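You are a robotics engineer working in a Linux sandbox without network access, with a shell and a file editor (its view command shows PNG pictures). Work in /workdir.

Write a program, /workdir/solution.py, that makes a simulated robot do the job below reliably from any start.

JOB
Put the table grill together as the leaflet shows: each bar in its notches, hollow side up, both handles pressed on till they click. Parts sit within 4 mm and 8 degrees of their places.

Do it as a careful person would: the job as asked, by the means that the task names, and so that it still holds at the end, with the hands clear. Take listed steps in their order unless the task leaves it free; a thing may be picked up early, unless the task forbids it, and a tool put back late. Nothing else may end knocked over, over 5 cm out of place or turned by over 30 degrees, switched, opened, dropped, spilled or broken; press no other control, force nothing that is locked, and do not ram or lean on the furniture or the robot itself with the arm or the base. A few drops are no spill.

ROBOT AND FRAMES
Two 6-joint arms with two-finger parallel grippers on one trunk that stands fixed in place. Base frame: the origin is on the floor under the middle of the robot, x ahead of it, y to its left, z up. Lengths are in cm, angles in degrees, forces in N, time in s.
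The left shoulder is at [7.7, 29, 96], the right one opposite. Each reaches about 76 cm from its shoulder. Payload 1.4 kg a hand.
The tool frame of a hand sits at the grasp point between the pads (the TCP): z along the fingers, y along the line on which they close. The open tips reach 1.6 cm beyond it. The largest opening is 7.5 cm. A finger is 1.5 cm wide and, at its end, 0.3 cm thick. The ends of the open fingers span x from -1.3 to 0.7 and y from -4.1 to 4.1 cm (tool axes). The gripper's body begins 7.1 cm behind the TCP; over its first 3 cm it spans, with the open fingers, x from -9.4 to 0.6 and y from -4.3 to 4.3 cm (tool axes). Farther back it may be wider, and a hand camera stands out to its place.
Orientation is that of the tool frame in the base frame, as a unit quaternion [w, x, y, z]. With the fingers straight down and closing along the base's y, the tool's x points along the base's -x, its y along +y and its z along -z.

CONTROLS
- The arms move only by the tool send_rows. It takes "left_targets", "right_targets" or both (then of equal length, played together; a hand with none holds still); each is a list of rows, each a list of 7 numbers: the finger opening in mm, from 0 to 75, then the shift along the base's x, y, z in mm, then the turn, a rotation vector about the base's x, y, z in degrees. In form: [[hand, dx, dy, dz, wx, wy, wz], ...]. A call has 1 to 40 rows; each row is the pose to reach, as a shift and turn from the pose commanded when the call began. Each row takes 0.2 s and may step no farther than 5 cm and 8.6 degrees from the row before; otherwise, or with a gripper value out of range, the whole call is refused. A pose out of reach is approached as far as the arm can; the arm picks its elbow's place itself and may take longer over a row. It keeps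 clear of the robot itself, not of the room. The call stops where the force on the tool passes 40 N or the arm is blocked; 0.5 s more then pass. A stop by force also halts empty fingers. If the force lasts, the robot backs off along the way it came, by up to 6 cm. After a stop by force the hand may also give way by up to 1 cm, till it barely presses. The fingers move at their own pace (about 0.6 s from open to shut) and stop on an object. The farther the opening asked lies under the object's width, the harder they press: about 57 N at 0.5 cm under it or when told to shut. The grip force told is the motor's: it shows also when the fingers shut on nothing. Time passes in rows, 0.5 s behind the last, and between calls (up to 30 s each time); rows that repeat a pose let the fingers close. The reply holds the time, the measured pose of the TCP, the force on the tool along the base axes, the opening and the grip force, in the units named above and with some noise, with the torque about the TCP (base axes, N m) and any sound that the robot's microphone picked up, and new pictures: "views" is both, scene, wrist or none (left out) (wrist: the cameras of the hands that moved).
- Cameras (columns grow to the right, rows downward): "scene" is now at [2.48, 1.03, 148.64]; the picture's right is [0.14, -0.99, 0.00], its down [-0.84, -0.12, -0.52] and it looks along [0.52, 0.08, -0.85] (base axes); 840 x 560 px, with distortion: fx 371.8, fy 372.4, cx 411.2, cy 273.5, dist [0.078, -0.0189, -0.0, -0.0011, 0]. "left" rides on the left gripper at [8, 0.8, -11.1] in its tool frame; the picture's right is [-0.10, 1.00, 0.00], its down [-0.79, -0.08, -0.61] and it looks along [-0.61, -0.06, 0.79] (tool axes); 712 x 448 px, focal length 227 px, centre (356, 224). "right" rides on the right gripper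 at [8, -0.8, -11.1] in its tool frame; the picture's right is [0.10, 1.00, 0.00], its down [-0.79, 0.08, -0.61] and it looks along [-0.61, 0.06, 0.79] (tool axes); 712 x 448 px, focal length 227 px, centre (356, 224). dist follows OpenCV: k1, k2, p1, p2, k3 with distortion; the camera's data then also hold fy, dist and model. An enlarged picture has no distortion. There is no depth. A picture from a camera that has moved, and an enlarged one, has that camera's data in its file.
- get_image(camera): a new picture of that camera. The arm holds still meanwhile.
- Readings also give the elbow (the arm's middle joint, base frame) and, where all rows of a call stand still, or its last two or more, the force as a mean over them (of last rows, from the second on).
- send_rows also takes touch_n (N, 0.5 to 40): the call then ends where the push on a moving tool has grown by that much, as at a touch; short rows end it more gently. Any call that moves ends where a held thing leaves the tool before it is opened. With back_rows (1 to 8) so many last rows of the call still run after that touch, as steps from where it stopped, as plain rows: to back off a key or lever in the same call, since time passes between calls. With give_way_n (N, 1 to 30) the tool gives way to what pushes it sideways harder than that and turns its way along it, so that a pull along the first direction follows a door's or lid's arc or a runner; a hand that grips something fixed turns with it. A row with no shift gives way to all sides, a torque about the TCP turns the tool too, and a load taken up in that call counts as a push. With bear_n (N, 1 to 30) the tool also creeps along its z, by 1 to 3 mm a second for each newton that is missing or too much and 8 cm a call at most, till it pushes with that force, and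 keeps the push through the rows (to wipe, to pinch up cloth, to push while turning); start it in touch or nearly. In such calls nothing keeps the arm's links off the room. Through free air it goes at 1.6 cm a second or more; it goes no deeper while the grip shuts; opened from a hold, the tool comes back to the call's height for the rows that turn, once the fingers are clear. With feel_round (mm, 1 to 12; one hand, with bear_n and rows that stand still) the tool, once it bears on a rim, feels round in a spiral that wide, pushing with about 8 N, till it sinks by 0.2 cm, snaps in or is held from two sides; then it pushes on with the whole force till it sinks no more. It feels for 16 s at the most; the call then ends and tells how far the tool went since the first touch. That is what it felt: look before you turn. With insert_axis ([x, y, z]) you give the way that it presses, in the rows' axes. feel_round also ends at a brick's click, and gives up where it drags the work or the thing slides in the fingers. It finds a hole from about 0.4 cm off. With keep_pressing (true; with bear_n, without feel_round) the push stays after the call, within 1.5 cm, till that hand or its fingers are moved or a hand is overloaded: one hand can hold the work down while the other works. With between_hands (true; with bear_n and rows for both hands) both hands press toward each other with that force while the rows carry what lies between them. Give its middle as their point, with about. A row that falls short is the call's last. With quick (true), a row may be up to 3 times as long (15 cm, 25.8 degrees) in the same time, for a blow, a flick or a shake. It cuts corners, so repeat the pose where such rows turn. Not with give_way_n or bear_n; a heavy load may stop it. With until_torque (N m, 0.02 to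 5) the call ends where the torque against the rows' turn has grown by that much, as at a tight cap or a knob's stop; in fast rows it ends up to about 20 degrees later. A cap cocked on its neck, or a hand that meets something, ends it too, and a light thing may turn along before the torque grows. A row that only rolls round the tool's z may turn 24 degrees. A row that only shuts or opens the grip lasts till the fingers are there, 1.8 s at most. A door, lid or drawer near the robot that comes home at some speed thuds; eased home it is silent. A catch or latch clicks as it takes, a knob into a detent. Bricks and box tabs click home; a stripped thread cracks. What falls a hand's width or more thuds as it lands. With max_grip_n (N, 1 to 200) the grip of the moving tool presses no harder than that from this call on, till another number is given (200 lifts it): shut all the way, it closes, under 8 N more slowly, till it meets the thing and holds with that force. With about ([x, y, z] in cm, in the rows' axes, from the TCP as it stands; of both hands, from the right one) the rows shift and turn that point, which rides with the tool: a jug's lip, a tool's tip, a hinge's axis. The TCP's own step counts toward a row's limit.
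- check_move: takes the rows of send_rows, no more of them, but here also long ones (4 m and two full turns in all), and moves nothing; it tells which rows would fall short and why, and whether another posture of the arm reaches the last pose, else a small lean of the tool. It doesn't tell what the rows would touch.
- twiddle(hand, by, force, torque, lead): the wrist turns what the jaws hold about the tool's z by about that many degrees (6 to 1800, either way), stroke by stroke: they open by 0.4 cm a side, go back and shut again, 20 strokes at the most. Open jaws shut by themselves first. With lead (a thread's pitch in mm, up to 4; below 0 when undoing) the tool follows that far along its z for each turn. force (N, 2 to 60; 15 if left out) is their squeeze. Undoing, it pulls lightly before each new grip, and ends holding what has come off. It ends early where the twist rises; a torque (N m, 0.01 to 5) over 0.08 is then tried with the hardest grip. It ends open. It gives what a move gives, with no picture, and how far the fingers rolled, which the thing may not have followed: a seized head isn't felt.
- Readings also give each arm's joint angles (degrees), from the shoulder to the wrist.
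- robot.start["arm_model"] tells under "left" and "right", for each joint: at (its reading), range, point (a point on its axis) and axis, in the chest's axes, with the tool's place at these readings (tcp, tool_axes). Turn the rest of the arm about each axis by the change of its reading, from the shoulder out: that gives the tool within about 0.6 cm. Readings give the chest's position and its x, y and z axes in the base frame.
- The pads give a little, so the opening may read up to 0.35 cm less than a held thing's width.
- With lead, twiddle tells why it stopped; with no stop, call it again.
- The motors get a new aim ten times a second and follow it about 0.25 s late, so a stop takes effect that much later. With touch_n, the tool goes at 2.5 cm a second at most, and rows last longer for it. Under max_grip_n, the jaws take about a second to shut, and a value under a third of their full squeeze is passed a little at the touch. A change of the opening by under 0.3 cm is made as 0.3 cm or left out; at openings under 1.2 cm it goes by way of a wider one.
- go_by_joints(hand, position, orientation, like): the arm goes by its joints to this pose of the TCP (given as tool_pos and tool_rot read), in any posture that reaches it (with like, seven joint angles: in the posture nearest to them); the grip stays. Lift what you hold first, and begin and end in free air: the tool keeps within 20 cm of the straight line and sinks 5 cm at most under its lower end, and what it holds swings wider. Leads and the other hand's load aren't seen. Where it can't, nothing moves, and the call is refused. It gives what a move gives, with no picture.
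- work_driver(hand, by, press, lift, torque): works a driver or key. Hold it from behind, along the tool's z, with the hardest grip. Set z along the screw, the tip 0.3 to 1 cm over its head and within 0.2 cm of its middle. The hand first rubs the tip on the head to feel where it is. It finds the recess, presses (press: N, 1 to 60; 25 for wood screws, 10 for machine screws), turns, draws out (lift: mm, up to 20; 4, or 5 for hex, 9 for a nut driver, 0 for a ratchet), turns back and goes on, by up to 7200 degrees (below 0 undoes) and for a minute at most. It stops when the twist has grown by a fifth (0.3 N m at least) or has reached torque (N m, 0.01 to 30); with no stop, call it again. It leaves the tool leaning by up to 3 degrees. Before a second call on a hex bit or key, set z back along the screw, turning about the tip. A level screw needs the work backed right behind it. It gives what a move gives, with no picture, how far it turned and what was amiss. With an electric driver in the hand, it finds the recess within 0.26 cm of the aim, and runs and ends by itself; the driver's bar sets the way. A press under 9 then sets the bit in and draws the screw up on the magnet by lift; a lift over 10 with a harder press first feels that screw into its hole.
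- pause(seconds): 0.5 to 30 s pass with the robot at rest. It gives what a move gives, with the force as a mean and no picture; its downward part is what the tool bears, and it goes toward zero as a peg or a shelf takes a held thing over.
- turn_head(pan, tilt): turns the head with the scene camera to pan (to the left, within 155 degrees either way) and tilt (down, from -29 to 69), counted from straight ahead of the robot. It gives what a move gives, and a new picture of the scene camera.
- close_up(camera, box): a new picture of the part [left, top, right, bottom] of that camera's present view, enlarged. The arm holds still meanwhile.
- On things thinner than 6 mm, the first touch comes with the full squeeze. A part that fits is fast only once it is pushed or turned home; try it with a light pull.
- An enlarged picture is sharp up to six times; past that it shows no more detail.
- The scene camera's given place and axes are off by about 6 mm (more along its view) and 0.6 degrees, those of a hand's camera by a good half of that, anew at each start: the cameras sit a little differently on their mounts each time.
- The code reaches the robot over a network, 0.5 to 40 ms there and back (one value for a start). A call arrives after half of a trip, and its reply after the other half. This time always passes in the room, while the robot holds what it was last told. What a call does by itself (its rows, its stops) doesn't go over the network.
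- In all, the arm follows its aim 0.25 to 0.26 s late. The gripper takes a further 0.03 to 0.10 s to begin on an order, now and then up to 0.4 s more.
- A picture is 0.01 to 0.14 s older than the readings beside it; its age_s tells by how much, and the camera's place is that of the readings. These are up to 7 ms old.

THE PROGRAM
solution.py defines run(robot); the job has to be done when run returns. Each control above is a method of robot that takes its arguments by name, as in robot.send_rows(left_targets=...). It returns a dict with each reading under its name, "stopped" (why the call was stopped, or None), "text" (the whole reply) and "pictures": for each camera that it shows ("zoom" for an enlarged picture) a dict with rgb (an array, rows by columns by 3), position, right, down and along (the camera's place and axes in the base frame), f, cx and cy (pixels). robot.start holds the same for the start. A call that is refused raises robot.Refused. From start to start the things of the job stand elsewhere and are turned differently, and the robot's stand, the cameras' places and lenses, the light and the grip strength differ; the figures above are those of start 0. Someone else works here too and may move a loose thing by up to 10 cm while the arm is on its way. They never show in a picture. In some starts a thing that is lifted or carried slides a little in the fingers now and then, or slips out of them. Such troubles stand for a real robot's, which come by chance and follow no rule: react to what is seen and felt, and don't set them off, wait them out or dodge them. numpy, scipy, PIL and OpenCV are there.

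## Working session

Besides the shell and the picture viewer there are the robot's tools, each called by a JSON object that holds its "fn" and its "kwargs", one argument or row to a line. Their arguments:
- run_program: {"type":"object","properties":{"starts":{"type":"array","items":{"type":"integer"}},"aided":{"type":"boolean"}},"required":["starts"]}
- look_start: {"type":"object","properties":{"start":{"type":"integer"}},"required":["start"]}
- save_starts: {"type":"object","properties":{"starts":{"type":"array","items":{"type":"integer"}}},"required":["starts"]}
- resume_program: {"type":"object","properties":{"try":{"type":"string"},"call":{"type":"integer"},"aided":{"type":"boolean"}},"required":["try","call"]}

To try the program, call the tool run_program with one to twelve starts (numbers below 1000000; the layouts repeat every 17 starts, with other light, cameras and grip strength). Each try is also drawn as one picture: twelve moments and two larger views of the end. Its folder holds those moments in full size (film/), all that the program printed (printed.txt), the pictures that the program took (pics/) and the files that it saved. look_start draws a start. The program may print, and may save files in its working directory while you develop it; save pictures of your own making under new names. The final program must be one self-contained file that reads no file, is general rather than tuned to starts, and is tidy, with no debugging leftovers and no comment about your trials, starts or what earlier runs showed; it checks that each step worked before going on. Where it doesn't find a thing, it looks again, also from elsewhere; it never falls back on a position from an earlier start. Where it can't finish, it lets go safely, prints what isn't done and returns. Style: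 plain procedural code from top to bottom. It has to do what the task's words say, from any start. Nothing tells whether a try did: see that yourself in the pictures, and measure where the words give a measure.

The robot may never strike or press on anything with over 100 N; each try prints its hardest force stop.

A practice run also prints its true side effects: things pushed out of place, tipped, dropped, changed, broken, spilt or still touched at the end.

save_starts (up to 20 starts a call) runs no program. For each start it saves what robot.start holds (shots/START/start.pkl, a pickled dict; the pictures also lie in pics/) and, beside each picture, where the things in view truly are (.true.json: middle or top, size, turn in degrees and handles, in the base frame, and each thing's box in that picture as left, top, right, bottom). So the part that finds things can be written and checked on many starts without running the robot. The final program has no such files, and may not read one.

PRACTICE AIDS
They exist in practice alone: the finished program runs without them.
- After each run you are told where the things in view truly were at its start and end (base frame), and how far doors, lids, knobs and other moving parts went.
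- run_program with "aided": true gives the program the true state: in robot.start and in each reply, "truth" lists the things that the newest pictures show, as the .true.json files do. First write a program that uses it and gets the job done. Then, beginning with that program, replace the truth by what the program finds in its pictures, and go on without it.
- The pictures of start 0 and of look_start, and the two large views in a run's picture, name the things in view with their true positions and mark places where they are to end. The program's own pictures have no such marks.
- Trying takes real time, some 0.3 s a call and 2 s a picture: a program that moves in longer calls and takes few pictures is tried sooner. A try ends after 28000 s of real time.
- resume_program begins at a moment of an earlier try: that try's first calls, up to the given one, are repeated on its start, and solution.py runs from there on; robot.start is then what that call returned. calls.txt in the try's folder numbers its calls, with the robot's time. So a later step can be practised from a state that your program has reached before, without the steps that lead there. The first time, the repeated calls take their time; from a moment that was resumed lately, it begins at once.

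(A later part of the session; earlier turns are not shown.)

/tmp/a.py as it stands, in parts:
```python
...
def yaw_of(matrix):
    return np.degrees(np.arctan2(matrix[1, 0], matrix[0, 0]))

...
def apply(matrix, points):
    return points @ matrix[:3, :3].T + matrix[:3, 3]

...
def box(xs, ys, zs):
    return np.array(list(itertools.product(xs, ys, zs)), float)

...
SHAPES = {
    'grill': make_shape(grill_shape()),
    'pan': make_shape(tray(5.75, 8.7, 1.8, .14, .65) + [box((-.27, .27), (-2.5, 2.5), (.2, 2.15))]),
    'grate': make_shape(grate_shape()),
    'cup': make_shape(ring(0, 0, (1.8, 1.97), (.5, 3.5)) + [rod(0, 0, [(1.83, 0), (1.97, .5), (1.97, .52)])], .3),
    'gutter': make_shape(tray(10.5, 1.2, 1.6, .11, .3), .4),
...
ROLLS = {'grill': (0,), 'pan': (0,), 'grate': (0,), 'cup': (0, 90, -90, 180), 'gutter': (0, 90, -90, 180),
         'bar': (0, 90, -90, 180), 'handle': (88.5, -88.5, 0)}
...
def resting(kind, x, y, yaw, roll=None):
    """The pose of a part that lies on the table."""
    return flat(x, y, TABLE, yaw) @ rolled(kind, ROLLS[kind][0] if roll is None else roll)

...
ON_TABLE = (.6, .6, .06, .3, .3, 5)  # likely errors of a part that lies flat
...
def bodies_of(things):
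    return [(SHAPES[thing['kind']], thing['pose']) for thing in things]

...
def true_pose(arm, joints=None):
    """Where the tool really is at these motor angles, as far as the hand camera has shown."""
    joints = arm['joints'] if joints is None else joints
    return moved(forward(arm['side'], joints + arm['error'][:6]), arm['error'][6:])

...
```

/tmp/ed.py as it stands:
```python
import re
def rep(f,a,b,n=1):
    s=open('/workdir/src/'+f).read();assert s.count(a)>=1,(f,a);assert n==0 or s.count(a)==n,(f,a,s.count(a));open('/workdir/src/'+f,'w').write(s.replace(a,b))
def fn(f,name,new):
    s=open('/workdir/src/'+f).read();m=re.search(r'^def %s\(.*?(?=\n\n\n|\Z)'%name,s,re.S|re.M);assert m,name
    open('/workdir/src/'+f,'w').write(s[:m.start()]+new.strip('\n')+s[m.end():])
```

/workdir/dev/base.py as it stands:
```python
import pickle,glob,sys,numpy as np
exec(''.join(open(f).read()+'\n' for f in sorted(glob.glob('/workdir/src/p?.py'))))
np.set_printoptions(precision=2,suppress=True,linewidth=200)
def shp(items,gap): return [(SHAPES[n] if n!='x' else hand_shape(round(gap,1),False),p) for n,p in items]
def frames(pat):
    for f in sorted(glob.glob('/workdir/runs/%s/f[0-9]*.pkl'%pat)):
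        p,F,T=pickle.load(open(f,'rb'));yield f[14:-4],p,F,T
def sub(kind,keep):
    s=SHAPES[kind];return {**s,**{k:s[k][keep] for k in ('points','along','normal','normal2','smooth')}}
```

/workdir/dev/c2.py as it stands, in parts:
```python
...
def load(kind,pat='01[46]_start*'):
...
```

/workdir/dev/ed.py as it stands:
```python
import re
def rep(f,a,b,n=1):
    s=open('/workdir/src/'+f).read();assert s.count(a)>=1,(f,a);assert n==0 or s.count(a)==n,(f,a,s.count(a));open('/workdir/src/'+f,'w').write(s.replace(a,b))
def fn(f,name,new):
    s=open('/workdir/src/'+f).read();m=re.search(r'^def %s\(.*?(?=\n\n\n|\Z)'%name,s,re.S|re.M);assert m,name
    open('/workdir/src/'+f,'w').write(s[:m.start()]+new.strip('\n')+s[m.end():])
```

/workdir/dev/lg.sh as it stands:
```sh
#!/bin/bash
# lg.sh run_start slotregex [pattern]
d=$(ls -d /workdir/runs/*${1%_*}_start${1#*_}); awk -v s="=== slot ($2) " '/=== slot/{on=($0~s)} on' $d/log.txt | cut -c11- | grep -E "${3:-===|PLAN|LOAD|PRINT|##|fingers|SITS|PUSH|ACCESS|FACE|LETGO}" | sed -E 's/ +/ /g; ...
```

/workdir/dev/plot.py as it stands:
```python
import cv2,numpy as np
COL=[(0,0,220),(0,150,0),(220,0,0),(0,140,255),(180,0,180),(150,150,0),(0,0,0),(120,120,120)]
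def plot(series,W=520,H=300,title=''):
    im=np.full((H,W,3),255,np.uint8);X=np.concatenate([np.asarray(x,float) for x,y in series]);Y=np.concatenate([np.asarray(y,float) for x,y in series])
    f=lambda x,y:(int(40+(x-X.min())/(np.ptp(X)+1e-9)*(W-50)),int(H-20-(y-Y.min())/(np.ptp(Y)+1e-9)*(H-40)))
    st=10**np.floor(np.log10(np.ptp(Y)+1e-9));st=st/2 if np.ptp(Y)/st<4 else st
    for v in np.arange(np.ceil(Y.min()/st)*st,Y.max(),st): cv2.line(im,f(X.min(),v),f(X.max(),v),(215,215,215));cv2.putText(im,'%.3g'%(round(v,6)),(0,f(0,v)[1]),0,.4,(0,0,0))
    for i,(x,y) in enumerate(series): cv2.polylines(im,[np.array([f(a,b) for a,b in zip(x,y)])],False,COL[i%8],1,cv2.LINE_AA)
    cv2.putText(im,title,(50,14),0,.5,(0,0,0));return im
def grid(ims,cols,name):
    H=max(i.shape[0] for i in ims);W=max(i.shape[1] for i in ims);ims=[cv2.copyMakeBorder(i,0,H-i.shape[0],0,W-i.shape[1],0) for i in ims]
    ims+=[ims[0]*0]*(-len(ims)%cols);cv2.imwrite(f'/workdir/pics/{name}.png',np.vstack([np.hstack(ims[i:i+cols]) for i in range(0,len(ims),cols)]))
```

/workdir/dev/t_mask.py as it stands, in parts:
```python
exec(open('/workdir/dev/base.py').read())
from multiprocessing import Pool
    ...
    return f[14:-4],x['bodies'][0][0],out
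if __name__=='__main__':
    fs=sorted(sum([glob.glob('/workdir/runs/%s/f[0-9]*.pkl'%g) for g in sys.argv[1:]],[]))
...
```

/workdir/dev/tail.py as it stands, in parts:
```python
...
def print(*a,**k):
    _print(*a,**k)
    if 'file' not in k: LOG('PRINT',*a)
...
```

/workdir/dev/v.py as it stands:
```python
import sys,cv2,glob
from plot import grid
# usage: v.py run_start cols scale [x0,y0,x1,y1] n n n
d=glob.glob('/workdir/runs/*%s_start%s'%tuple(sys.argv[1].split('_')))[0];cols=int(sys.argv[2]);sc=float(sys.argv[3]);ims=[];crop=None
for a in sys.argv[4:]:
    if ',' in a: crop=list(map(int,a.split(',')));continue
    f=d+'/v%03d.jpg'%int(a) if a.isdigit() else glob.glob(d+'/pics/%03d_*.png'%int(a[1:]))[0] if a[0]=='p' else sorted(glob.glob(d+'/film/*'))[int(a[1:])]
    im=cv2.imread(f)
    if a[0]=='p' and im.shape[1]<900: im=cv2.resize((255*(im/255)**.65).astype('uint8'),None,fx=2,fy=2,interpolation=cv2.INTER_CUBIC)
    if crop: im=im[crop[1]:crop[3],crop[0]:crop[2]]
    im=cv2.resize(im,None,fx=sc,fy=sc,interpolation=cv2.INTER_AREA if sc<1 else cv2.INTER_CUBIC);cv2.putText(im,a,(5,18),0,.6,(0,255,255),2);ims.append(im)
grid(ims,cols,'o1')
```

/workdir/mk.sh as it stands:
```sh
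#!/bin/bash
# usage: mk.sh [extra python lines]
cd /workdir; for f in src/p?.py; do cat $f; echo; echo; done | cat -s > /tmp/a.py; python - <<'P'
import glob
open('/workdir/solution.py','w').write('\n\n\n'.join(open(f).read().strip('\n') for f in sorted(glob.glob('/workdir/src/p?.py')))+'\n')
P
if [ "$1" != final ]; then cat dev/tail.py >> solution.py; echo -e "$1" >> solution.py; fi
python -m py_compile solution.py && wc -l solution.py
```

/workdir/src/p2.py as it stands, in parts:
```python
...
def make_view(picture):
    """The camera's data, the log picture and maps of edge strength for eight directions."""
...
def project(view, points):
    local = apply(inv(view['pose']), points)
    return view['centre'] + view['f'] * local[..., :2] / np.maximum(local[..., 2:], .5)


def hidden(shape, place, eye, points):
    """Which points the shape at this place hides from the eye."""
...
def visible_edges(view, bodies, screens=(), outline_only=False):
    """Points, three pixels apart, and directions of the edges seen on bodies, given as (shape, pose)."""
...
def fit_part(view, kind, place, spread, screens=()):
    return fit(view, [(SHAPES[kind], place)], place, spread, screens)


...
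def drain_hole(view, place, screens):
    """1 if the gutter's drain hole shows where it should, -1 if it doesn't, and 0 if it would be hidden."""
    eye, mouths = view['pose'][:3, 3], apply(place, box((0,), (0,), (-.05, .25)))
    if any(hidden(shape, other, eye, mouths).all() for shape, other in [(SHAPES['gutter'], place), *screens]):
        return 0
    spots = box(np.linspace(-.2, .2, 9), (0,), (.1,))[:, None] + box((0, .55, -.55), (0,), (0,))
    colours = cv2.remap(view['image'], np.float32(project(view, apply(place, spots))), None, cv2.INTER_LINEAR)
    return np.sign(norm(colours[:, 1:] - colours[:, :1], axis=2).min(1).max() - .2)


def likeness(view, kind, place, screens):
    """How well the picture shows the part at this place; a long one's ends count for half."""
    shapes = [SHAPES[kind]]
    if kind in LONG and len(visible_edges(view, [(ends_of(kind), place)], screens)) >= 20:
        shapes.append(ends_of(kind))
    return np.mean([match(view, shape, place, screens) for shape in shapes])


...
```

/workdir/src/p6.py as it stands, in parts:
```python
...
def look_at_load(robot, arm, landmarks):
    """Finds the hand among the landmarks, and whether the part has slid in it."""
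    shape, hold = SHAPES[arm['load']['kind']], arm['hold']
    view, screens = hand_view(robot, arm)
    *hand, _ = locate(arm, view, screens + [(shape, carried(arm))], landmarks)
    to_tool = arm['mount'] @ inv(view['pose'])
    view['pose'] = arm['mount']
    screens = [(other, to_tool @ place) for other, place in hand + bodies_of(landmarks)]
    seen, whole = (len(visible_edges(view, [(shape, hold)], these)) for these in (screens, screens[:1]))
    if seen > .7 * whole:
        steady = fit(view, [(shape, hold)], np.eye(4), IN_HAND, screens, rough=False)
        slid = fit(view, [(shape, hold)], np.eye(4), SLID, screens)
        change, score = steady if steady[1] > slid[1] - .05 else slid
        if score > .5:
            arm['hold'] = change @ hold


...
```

```bash
cd /workdir; cp src_old7/p2.py src/p2.py; cat > /tmp/e.py <<'E'
exec(open('/workdir/dev/ed.py').read())
rep('p6.py',"""        if score > .5:
            arm['hold'] = change @ hold""","""        rise = true_pose(arm)[2, :3] @ change[:3, 3]
        if score > .5 and rise < .25:  # nothing slides upwards: that is an edge of the background
            arm['hold'] = change @ hold""")
E
python /tmp/e.py; dev/lg.sh 032_46 '9' '===|PLAN|PRINT|##|SITS|LOWER|LOAD|glide' | sed -n '/call 404/,/lined up/p' | tail -32 | cut -c1-170; dev/lg.sh 032_49 '3' '===|PLAN|PRINT|##|fit gut|fingers|INSPECT' | head -24
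```

```text
 glide [0.3 -0.12 0.13] left [0.3 -0.12 0.13] want [0. 0. 0. -0.74 0. 0. ] short [0. 0. 0. -0.74 0. 0. ]
 glide [-0.49 0.19 -2.39] left [-0.44 0.21 -1.43] want [0. 2.57 0. 0. 0. 0. ] short [0. 1.52 -0.09 0.46 0.1 0. ]
 LOWER False bar [0. 0.] [-0.18 0.05 1.28 -0.65 0.6 0.01]
 glide [0.11 -0.09 0.6 ] left [0.09 -0.01 0.33] want [0. -0.65 0. 0. -0.15 0. ] short [0. -0.34 0. -0.06 0.06 -0. ]
 glide [0.07 -0.03 0.36] left [0.08 -0.03 0.29] want [0. -0.39 0. 0. 0. 0. ] short [0. -0.31 0.03 -0.1 0. 0. ]
 glide [0.07 -0.03 0.34] left [0.06 -0.02 0.04] want [0. -0.36 0. 0. 0. 0. ] short [0. -0.02 0. -0.13 0. 0. ]
 LOAD 441 est [-0.18 8.75 11.29] tilt 2 slid 0.1 1
 glide [0.16 0.18 0.08] left [0.15 0.17 0.08] want [0. 0. 0. -0.23 0.66 0. ] short [0. 0. 0. -0.23 0.64 0. ]
 glide [0.15 0.17 0.08] left [0.14 0.15 0.07] want [0. 0. 0. -0.23 0.64 0. ] short [0. 0. 0. -0.23 0.56 0. ]
 glide [0.14 0.15 0.07] left [0.14 0.15 0.07] want [0. 0. 0. -0.23 0.56 0. ] short [0. 0. 0. -0.22 0.55 0. ]
 glide [0.14 0.15 0.07] left [0.11 0.05 0.06] want [0. 0. 0. -0.22 0.55 0. ] short [0. 0. -0.01 -0.19 0.25 0. ]
 glide [0.05 0.06 0.18] left [0.01 -0.18 0.04] want [0. -0.18 0. 0. 0.23 0. ] short [0. -0.06 0. -0.12 -0.48 0. ]
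 glide [0.08 -0.2 0.02] left [0.11 -0.14 0.02] want [0. 0. 0. -0.29 -0.46 0. ] short [0. 0.04 -0.04 -0.29 -0.27 0. ]
 glide [0.11 -0.14 0.04] left [0.11 -0.14 0.03] want [0. 0. 0. -0.32 -0.27 0. ] short [-0. 0.01 -0. -0.32 -0.27 0. ]
 glide [-0.52 0.2 -2.53] left [-0.43 0.31 -1.35] want [0. 2.73 0. 0. 0. 0. ] short [-0.14 1.4 -0.06 0.52 0. 0. ]
 LOWER False bar [-0.22 0. ] [-0.22 -0.07 1.22 -0.36 -0.22 -0.15]
 glide [0.57 0.02 0.69] left [0.48 -0.21 0.4 ] want [0. 0. -1.07 0. 0.62 -0.16] short [-0. 0. -0.49 -0.6 -0.05 0.14]
 glide [0.48 -0.2 0.2 ] left [0.48 -0.19 0.2 ] want [0. 0. 0. -1.18 0. 0.15] short [-0. 0. 0. -1.18 0. 0.05]
 glide [0.48 -0.19 0.2 ] left [0.48 -0.19 0.2 ] want [0. 0. 0. -1.18 0. 0. ] short [0. 0. 0.01 -1.18 0. 0. ]
 glide [0.48 -0.19 0.2 ] left [0.48 -0.19 0.2 ] want [0. 0. 0. -1.17 0. 0. ] short [0. 0. 0. -1.17 0. 0. ]
 glide [0.48 -0.19 0.2 ] left [0.48 -0.19 0.2 ] want [0. 0. 0. -1.17 0. 0. ] short [0. 0. 0. -1.17 0. 0. ]
 glide [0.48 -0.19 0.2 ] left [0.48 -0.19 0.2 ] want [0. 0. 0. -1.17 0. 0. ] short [0. 0. 0. -1.17 0. 0. ]
 glide [0.48 -0.19 0.2 ] left [0.49 -0.19 0.21] want [0. 0. 0. -1.17 0. 0. ] short [0. 0. -0.01 -1.17 0. 0. ]
 LOAD 458 est [-0.32 9.06 10.46] tilt 1 slid 0.1 0
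 glide [0.66 -0.13 0.49] left [0.69 0.03 0.41] want [-0.27 0.38 -1.45 0. -0.45 -0.19] short [-0.27 -0.18 -0.02 -1.38 0.03 -0.18]
 glide [0.69 0.03 0.44] left [0.72 0.01 0.36] want [-0.28 0.48 -1.47 0. 0. -0.14] short [-0.28 -0.1 -0.08 -1.42 0. 0.06]
 glide [0.72 0.01 0.37] left [0.73 0.06 0.38] want [-0.28 -0.14 0. -1.49 0. 0.06] short [-0.28 -0.14 0. -1.49 0.12 -0.05]
 glide [0.73 0.06 0.37] left [0.75 0.11 0.39] want [-0.32 -0.15 0. -1.48 0. 0. ] short [-0.32 -0.15 0. -1.48 0.18 0. ]
 glide [0.75 0.11 0.39] left [0.75 0.12 0.43] want [-0.38 -0.16 0. -1.48 0. -0.04] short [-0.17 -0.16 0. -1.49 0.63 -0.04]
 glide [0.75 0.11 0.43] left [0.71 -0.09 0.23] want [0. -0.12 0. -1.51 1.1 0. ] short [0. 0.14 -0.14 -1.51 0.49 0. ]
 glide [0.71 -0.09 0.29] left [0.68 -0.24 0.3 ] want [0. 0. 0. -1.6 0.49 0. ] short [0. 0. -0.09 -1.53 0.06 0. ]
PRINT the left hand cannot be lined up
=== slot 3 gutter call 145
 INSPECT 146 gutter [30.16 6.23 75.15] roll -0 -> 89 None 89:178 -1:145 -2:133 79:93 -180:89 -112:79
PLAN gutter 1.6 right (30.5 -0.8 76.0 y87 t0 l-1) (61.6 -37.9 75.6 y30 t0 l-62) stopover
 v150 fit gutter 1 0.79 313 [0.03 -0.12 0.07 0.19 -0.11 -0.09]
 v150 fit gutter 1 0.79 313 [0.04 -0.1 0.09 0.28 -0.13 -0.08]
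 v150 fit gutter 1 0.83 294 [0.04 -0.57 1.14 -9.37 -1.04 -0. ]
 v153 fit gutter 1 0.81 328 [0.03 -0.03 0.04 -0.06 -0.03 -0.05]
 v153 fit gutter 1 0.82 329 [0.03 -0.03 0.04 -0.06 -0.06 -0.05]
 v153 fit gutter 1 0.82 315 [0.06 -0.13 0.94 -7.05 1.05 -0.12]
 fingers 0 2.32 51.0
 fingers 3.0 3.02 0.1
PRINT the fingers missed the gutter
=== slot 3 gutter call 166
 INSPECT 167 gutter [30.93 6.01 73.94] roll -0 -> -1 None -1:307 -3:305 -100:137 79:96 180:83 -88:71
PLAN gutter 0.5 left (29.9 8.7 75.9 y-93 t15 l1) (48.1 7.5 83.2 y-90 t15 l0) 
 v171 fit gutter 1 0.82 315 [0.03 -0.02 -0.04 0.05 -0.01 0.23]
 v171 fit gutter 1 0.81 313 [0.02 -0.01 -0.04 0.03 -0.01 0.22]
 v171 fit gutter 1 0.82 367 [0.08 -0.08 -0.89 2.81 0.95 0.48]
 v173 fit gutter 1 0.79 391 [-0.02 -0.03 -0.05 -0.24 0.14 -0.11]
 v173 fit gutter 1 0.79 396 [-0.02 0.03 -0.07 -0.54 0.19 -0.09]
 v173 fit gutter 1 0.80 373 [-0.1 -0.76 -1.42 -6.86 1.48 0.11]
 fingers 0 0.22 51.2
 v180 fit gutter 1 0.75 349 [-0.06 -0.08 -0.01 0.2 -0.29 -0.02]
 v180 fit gutter 1 0.72 372 [-0.3 -0.1 -0.04 0.23 -9.89 1.08]
```

```bash
cd /workdir/dev; python v.py 032_49 1 0.7 146 167; grep -h "INSPECT.*gutter" ../runs/03[02]*/log.txt | sed -E 's/.*INSPECT//; s/ +/ /g' | cut -c1-120
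```

```text
 141 gutter [32.66 4.42 73.86] roll -0 -> 1 None 1:320 2:282 77:69 -180:64 -92:33 -179:27
 145 gutter [35.07 4.8 73.95] roll -0 -> -0 None 8:332 -0:309 77:272 -103:188 -180:76 -179:48
 191 gutter [38.19 -0.85 73.88] roll -0 -> 0 None 0:333 3:329 70:221 -110:150 180:68 -173:58
 148 gutter [36.46 -8.96 73.87] roll -0 -> -0 None -0:339 -1:323 70:125 -110:111 180:82 179:49
 144 gutter [37.88 11.5 73.88] roll -0 -> 0 None 0:329 0:317 69:237 -172:58 180:56 -110:18
 169 gutter [34.93 -1.43 73.91] roll -0 -> -1 None -1:329 -1:328 72:235 -108:145 179:70 -180:52
 168 gutter [36.53 1.94 73.91] roll -0 -> -0 None -0:308 4:305 73:255 -108:151 180:38 -179:27
 179 gutter [33.62 -4.39 73.94] roll -0 -> 0 None 0:329 2:292 75:198 -105:102 -180:77 -179:53
 192 gutter [ 32.48 -12.45 73.9 ] roll -0 -> -0 None 0:281 -0:269 -109:233 89:122 179:65 71:62
 144 gutter [35.79 5.45 73.88] roll -0 -> 0 None 0:332 6:329 71:268 -180:68 -108:51 -92:20
 145 gutter [29.64 0.43 73.9 ] roll 0 -> 0 None 0:299 2:276 -100:120 -180:56 -92:38 -179:31
 211 gutter [37.22 -0.91 73.93] roll -0 -> -1 None -1:299 -2:298 73:258 -108:148 179:54 178:47
 144 gutter [39.33 8.15 73.96] roll -0 -> -0 None 4:345 -0:339 -110:185 67:175 -172:68 -180:68
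 149 gutter [32.13 9.66 73.89] roll -0 -> -1 None -2:319 -1:307 -98:199 -93:115 82:90 -180:77
 186 gutter [38.85 -3.58 73.91] roll -0 -> -1 None -1:329 -1:324 -109:154 67:142 180:67 179:51
 197 gutter [39.22 14.78 73.89] roll -0 -> 0 None 4:291 0:290 -109:196 68:154 -90:63 -175:62
 146 gutter [30.16 6.23 75.15] roll -0 -> 89 None 89:178 -1:145 -2:133 79:93 -180:89 -112:79
 167 gutter [30.93 6.01 73.94] roll -0 -> -1 None -1:307 -3:305 -100:137 79:96 180:83 -88:71
 138 gutter [30.75 7.72 73.95] roll -0 -> -0 None -0:342 2:321 -180:83 -91:73 78:72 -105:67
```

View /workdir/pics/o1.png

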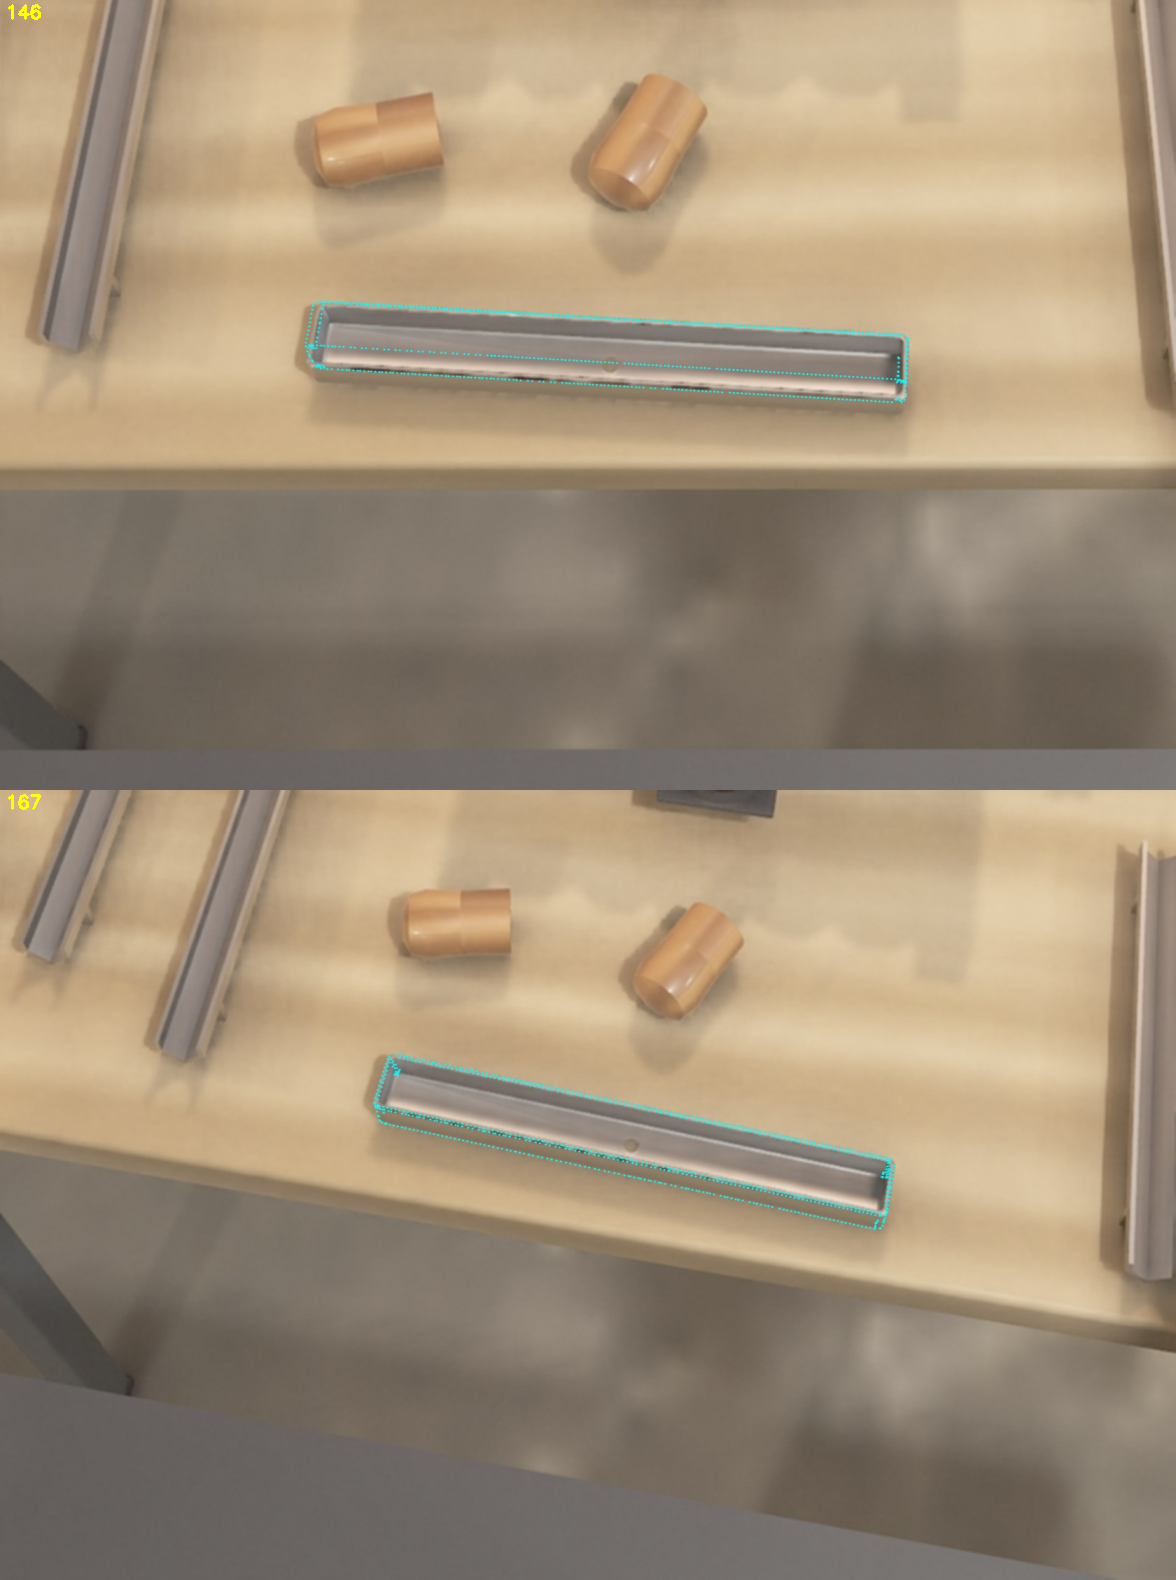

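```bash
cd /workdir; cat > dev/t_hole.py <<'E'
exec(open('/workdir/dev/base.py').read())
from multiprocessing import Pool
def contrast(view,place,screens):
    eye, mouths = view['pose'][:3, 3], apply(place, box((0,), (0,), (-.05, .25)))
    if any(hidden(shape, other, eye, mouths).all() for shape, other in [(SHAPES['gutter'], place), *screens]): return np.nan
    spots = box(np.linspace(-.2, .2, 9), (0,), (.1,))[:, None] + box((0, .55, -.55), (0,), (0,))
    colours = cv2.remap(view['image'], np.float32(project(view, apply(place, spots))), None, cv2.INTER_LINEAR)
    return norm(colours[:, 1:] - colours[:, :1], axis=2).min(1).max()
def one(f):
    p,hp,t,others,T=pickle.load(open(f,'rb'))
    if t['kind']!='gutter': return
    v=make_view(p);v['pose']=hp;S=bodies_of(others);x,y,_=apply(t['pose'],SHAPES['gutter']['middle']);o=[]
    for roll in ROLLS['gutter']:
        P=fit_part(v,'gutter',resting('gutter',x,y,yaw_of(t['pose']),roll),ON_TABLE,S)[0]
        o.append('%d:%.0f h%.2f'%(roll,(likeness(v,'gutter',P,S)-.5)*len(visible_edges(v,[(SHAPES['gutter'],P)],S)),contrast(v,P,S)))
    return f[14:-4]+' '+' '.join(o).replace('hnan','-')
if __name__=='__main__':
    for r in Pool(2).imap(one,sorted(glob.glob('/workdir/runs/*/z*.pkl'))):
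        if r: print(r)
E
python dev/t_hole.py
```

```text
017_start1/z080 0:199 h0.44 90:24 h0.13 -90:33 - 180:125 h0.05
017_start1/z116 0:208 h0.38 90:13 h0.03 -90:74 - 180:118 h0.04
017_start1/z120 0:208 h0.36 90:10 h0.03 -90:77 - 180:113 h0.03
017_start1/z124 0:213 h0.37 90:22 h0.02 -90:83 - 180:114 h0.08
017_start12/z105 0:237 h0.29 90:77 h0.42 -90:107 - 180:137 h0.12
017_start12/z139 0:177 h1.62 90:23 h0.03 -90:-69 - 180:96 h0.02
017_start12/z143 0:167 h1.59 90:19 h0.03 -90:-55 - 180:102 h0.04
017_start12/z147 0:171 h1.58 90:22 h0.04 -90:-77 - 180:97 h0.02
017_start15/z066 0:209 h0.22 90:22 h0.02 -90:31 - 180:127 h0.02
017_start15/z070 0:205 h0.20 90:34 h0.02 -90:16 - 180:127 h0.03
017_start15/z074 0:212 h0.21 90:28 h0.02 -90:25 - 180:127 h0.04
017_start15/z103 0:168 h0.45 90:30 h0.07 -90:17 - 180:109 h0.01
017_start8/z114 0:226 h0.76 90:24 h0.01 -90:24 - 180:132 h0.03
017_start8/z144 0:212 h1.45 90:22 h0.02 -90:41 - 180:120 h0.05
017_start8/z148 0:212 h1.44 90:19 h0.02 -90:39 - 180:120 h0.04
017_start8/z152 0:211 h1.43 90:-2 h0.01 -90:41 - 180:122 h0.05
019_start11/z058 0:203 h0.96 90:26 h0.04 -90:-15 - 180:118 h0.03
019_start11/z083 0:188 h1.58 90:5 h1.57 -90:69 - 180:105 h0.03
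019_start16/z061 0:228 h0.44 90:44 h0.01 -90:61 - 180:144 h0.02
019_start16/z084 0:252 h1.32 90:72 h0.03 -90:114 - 180:142 h0.05
019_start3/z061 0:223 h0.59 90:20 h0.06 -90:46 - 180:128 h0.09
019_start3/z084 0:171 h1.54 90:56 h0.04 -90:-3 - 180:88 h0.01
019_start8/z060 0:225 h0.75 90:11 h0.02 -90:38 - 180:139 h0.04
019_start8/z085 0:-115 h0.03 90:-68 - -90:12 - 180:-38 h0.02
019_start8/z103 0:1 h0.02 90:78 h0.52 -90:123 - 180:-12 h0.01
019_start8/z130 0:152 h0.04 90:-36 h0.02 -90:11 h0.03 180:96 h3.32
019_start8/z169 0:130 h0.04 90:-20 h0.03 -90:22 h0.03 180:73 h3.33
019_start8/z207 0:117 h0.04 90:-1 h0.03 -90:33 h0.03 180:66 h3.33
019_start8/z245 0:110 h0.04 90:-50 h0.02 -90:-9 h0.03 180:84 h3.33
019_start8/z285 0:139 h0.03 90:-18 h0.03 -90:-9 h0.03 180:62 h3.32
019_start8/z311 0:147 h0.03 90:-44 h0.09 -90:2 h0.03 180:92 h3.31
019_start8/z340 0:130 h0.05 90:-53 h0.04 -90:41 h0.03 180:96 h3.34
020_start10/z169 0:217 h0.47 90:-0 h0.11 -90:16 - 180:124 h0.04
020_start11/z130 0:198 h0.93 90:30 h0.01 -90:7 - 180:114 h0.06
020_start12/z138 0:228 h0.23 90:94 h0.28 -90:59 - 180:138 h0.05
020_start14/z193 0:220 h0.22 90:70 h0.11 -90:68 - 180:126 h0.03
020_start16/z128 0:231 h0.44 90:42 h0.02 -90:62 - 180:147 h0.02
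020_start3/z209 0:225 h0.54 90:26 h0.02 -90:48 - 180:130 h0.10
020_start8/z127 0:223 h0.75 90:26 h0.01 -90:13 - 180:139 h0.04
023_start0/z146 0:222 h0.39 90:40 h0.03 -90:60 - 180:145 h0.01
023_start1/z150 0:209 h0.43 90:18 h0.21 -90:30 - 180:129 h0.02
023_start15/z134 0:207 h0.19 90:25 h0.01 -90:5 - 180:124 h0.03
023_start16/z129 0:240 h0.42 90:55 h0.01 -90:36 - 180:143 h0.02
023_start2/z197 0:229 h0.72 90:7 h0.01 -90:4 - 180:141 h0.07
023_start3/z132 0:220 h0.58 90:-19 h0.09 -90:52 - 180:134 h0.10
023_start4/z152 0:231 h0.60 90:9 h0.11 -90:94 - 180:121 h0.01
023_start5/z182 0:224 h0.50 90:12 h0.02 -90:4 - 180:138 h0.03
023_start6/z150 0:223 h0.67 90:44 h0.03 -90:26 - 180:126 h0.03
023_start7/z194 0:237 h0.51 90:55 h0.09 -90:8 - 180:147 h0.12
023_start9/z131 0:194 h0.38 90:35 h0.02 -90:24 - 180:115 h0.03
023_start9/z153 0:175 h0.37 90:50 h0.03 -90:39 - 180:95 h0.03
024_start19/z177 0:210 h0.66 90:13 h0.01 -90:-15 - 180:131 h0.01
024_start22/z200 0:195 h0.55 90:4 h0.02 -90:-11 - 180:106 h0.04
024_start25/z134 0:210 h0.95 90:25 h0.02 -90:21 - 180:128 h0.04
024_start27/z175 0:219 h0.25 90:24 h0.08 -90:16 - 180:134 h0.04
024_start28/z174 0:197 h0.75 90:-15 h0.03 -90:21 - 180:123 h0.02
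024_start29/z141 0:220 h0.24 90:102 h0.06 -90:-17 - 180:129 h0.02
024_start31/z242 0:169 h0.29 90:60 h0.12 -90:22 - 180:102 h0.03
028_start13/z229 0:236 h0.47 90:15 h0.04 -90:62 - 180:130 h0.03
028_start23/z185 0:204 h0.48 90:36 h0.02 -90:0 - 180:109 h0.03
028_start27/z259 0:222 h0.26 90:18 h0.12 -90:23 - 180:127 h0.02
028_start30/z185 0:223 h0.36 90:50 h0.03 -90:58 - 180:144 h0.03
029_start21/z146 0:237 h0.22 90:46 h0.06 -90:34 - 180:143 h0.03
030_start34/z141 0:219 h0.34 90:25 h0.04 -90:31 - 180:127 h0.03
030_start35/z145 0:213 h0.39 90:34 h0.04 -90:31 - 180:141 h0.02
030_start36/z191 0:228 h0.69 90:15 h0.01 -90:-13 - 180:135 h0.06
030_start37/z148 0:240 h0.58 90:-8 h0.03 -90:10 - 180:148 h0.06
030_start38/z144 0:221 h0.44 90:34 h0.07 -90:69 - 180:125 h0.03
030_start39/z169 0:228 h0.44 90:-10 h0.02 -90:11 - 180:134 h0.03
030_start40/z168 0:198 h0.50 90:36 h0.02 -90:-10 - 180:105 h0.02
030_start41/z179 0:226 h0.72 90:26 h0.03 -90:37 - 180:142 h0.07
030_start41/z192 0:183 h1.44 90:54 h1.17 -90:43 - 180:116 h0.06
030_start42/z144 0:230 h0.81 90:-6 h0.06 -90:64 - 180:136 h0.05
031_start30/z271 0:210 h0.36 90:41 h0.03 -90:49 - 180:133 h0.01
031_start30/z302 0:153 h0.35 90:41 h0.03 -90:8 - 180:77 h0.01
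031_start35/z232 0:216 h0.42 90:31 h0.06 -90:32 - 180:138 h0.03
031_start35/z263 0:205 h0.67 90:31 h0.03 -90:6 - 180:127 h0.06
032_start43/z145 0:197 h0.43 90:72 h0.02 -90:39 - 180:115 h0.04
032_start44/z211 0:195 h0.31 90:12 h0.05 -90:3 - 180:119 h0.02
032_start45/z144 0:231 h0.51 90:44 h0.06 -90:55 - 180:134 h0.04
032_start46/z149 0:208 h0.28 90:81 h0.06 -90:119 - 180:121 h0.08
032_start47/z186 0:224 h0.52 90:48 h0.06 -90:70 - 180:136 h0.01
032_start48/z197 0:186 h0.60 90:77 h0.13 -90:37 - 180:117 h0.03
032_start49/z146 0:246 h0.17 90:54 h0.20 -90:50 - 180:151 h0.01
032_start49/z167 0:219 h0.30 90:59 h0.13 -90:57 - 180:137 h0.03
032_start50/z138 0:241 h0.46 90:71 h0.03 -90:81 - 180:147 h0.01
```

```bash
cd /workdir; cat > /tmp/e.py <<'E'
exec(open('/workdir/dev/ed.py').read())
rep('p2.py',"return np.sign(norm(colours[:, 1:] - colours[:, :1], axis=2).min(1).max() - .2)","return np.clip((norm(colours[:, 1:] - colours[:, :1], axis=2).min(1).max() - .14) / .05, -1, 1)")
rep('p2.py','''"""1 if the gutter's drain hole shows where it should, -1 if it doesn't, and 0 if it would be hidden."""''','''"""From 1 if the gutter's drain hole shows where it should to -1 if it doesn't; 0 if it would be hidden."""''')
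E
python /tmp/e.py; dev/lg.sh 032_48 '1[01]' '===|PLAN|PRINT|##|PUSH|LOWER|LOAD|fingers'; grep -h "PUSH [23][38]" runs/03[012]*/log.txt | sed -E 's/.*PUSH //; s/ +/ /g' | awk '{print $1,$NF}' | sort | uniq -c | sort -rn | head
```

```text
=== slot 10 handle call 428
PLAN handle 2.5 right (40.1 -0.2 76.1 y-6 t15 l0) (40.0 -21.3 76.0 y90 t15 l0) stopover
 fingers 0 2.76 60.4
 LOAD 441 est [-22.1 -13.82 3.86] tilt 88 slid 0.1 0
 PUSH 1 [39.25 -21.25 75.21] [-0.02 -0. -0.01] 
 fingers 4.4 4.38 0.0
=== slot 10 handle call 456
PLAN handle 0.3 right (39.3 -21.5 76.1 y93 t-15 l0) (62.5 -0.8 83.4 y60 t74 l0) 
 fingers 0 2.76 59.6
 LOAD 469 est [-23.73 -35.13 3.76] tilt 88 slid 0.0 1
 LOAD 472 est [-0.44 -14.2 12.54] tilt 2 slid 0.0 0
 LOAD 475 est [0.23 -14.35 12.48] tilt 1 slid 0.0 0
 PUSH 1.5 [62.83 -0.26 84.05] [0. -0. -0.] 
 LOWER True handle [0. 0.] [-0.01 0.02 0.35 -0.62 0.25 0.14]
 PUSH 23 [62.83 -0.27 84.05] [0.07 -0.22 -0.37] 
 ## 481 stopped in row 15 (right hand): the arm was blocked; the commanded pose is now the measured one heard: snap
PRINT the right arm stopped in row 15 (right hand): the arm was blocked; the commanded pose is now the measured one
 fingers 4.4 4.38 0.1
=== slot 11 handle call 491
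PLAN handle 1.0 left (45.3 33.5 76.1 y-6 t-15 l0) (62.2 28.8 83.4 y-50 t74 l0) 
 fingers 0 2.76 60.1
 LOAD 502 est [-16.93 19.48 3.89] tilt 88 slid 0.1 0
 LOAD 505 est [-0.26 14.37 13.29] tilt 1 slid 0.0 0
 LOAD 507 est [0.07 14.36 12.25] tilt 0 slid 0.0 0
 PUSH 1.5 [62.56 28.36 84.35] [0.01 0. 0.02] 
 LOWER True handle [0. 0.] [-0.03 -0.01 0.67 -0.33 0.22 0.55]
 ## 510 None heard: snap
 PUSH 23 [62.57 28.36 84.37] [-0.01 0.18 -0.75] clicked
 fingers 4.4 4.34 0.0
     34 23 clicked
      1 23 -0.68]
      1 23 -0.37]
```

```bash
cd /workdir; ./mk.sh
```

```text
1652 solution.py
```

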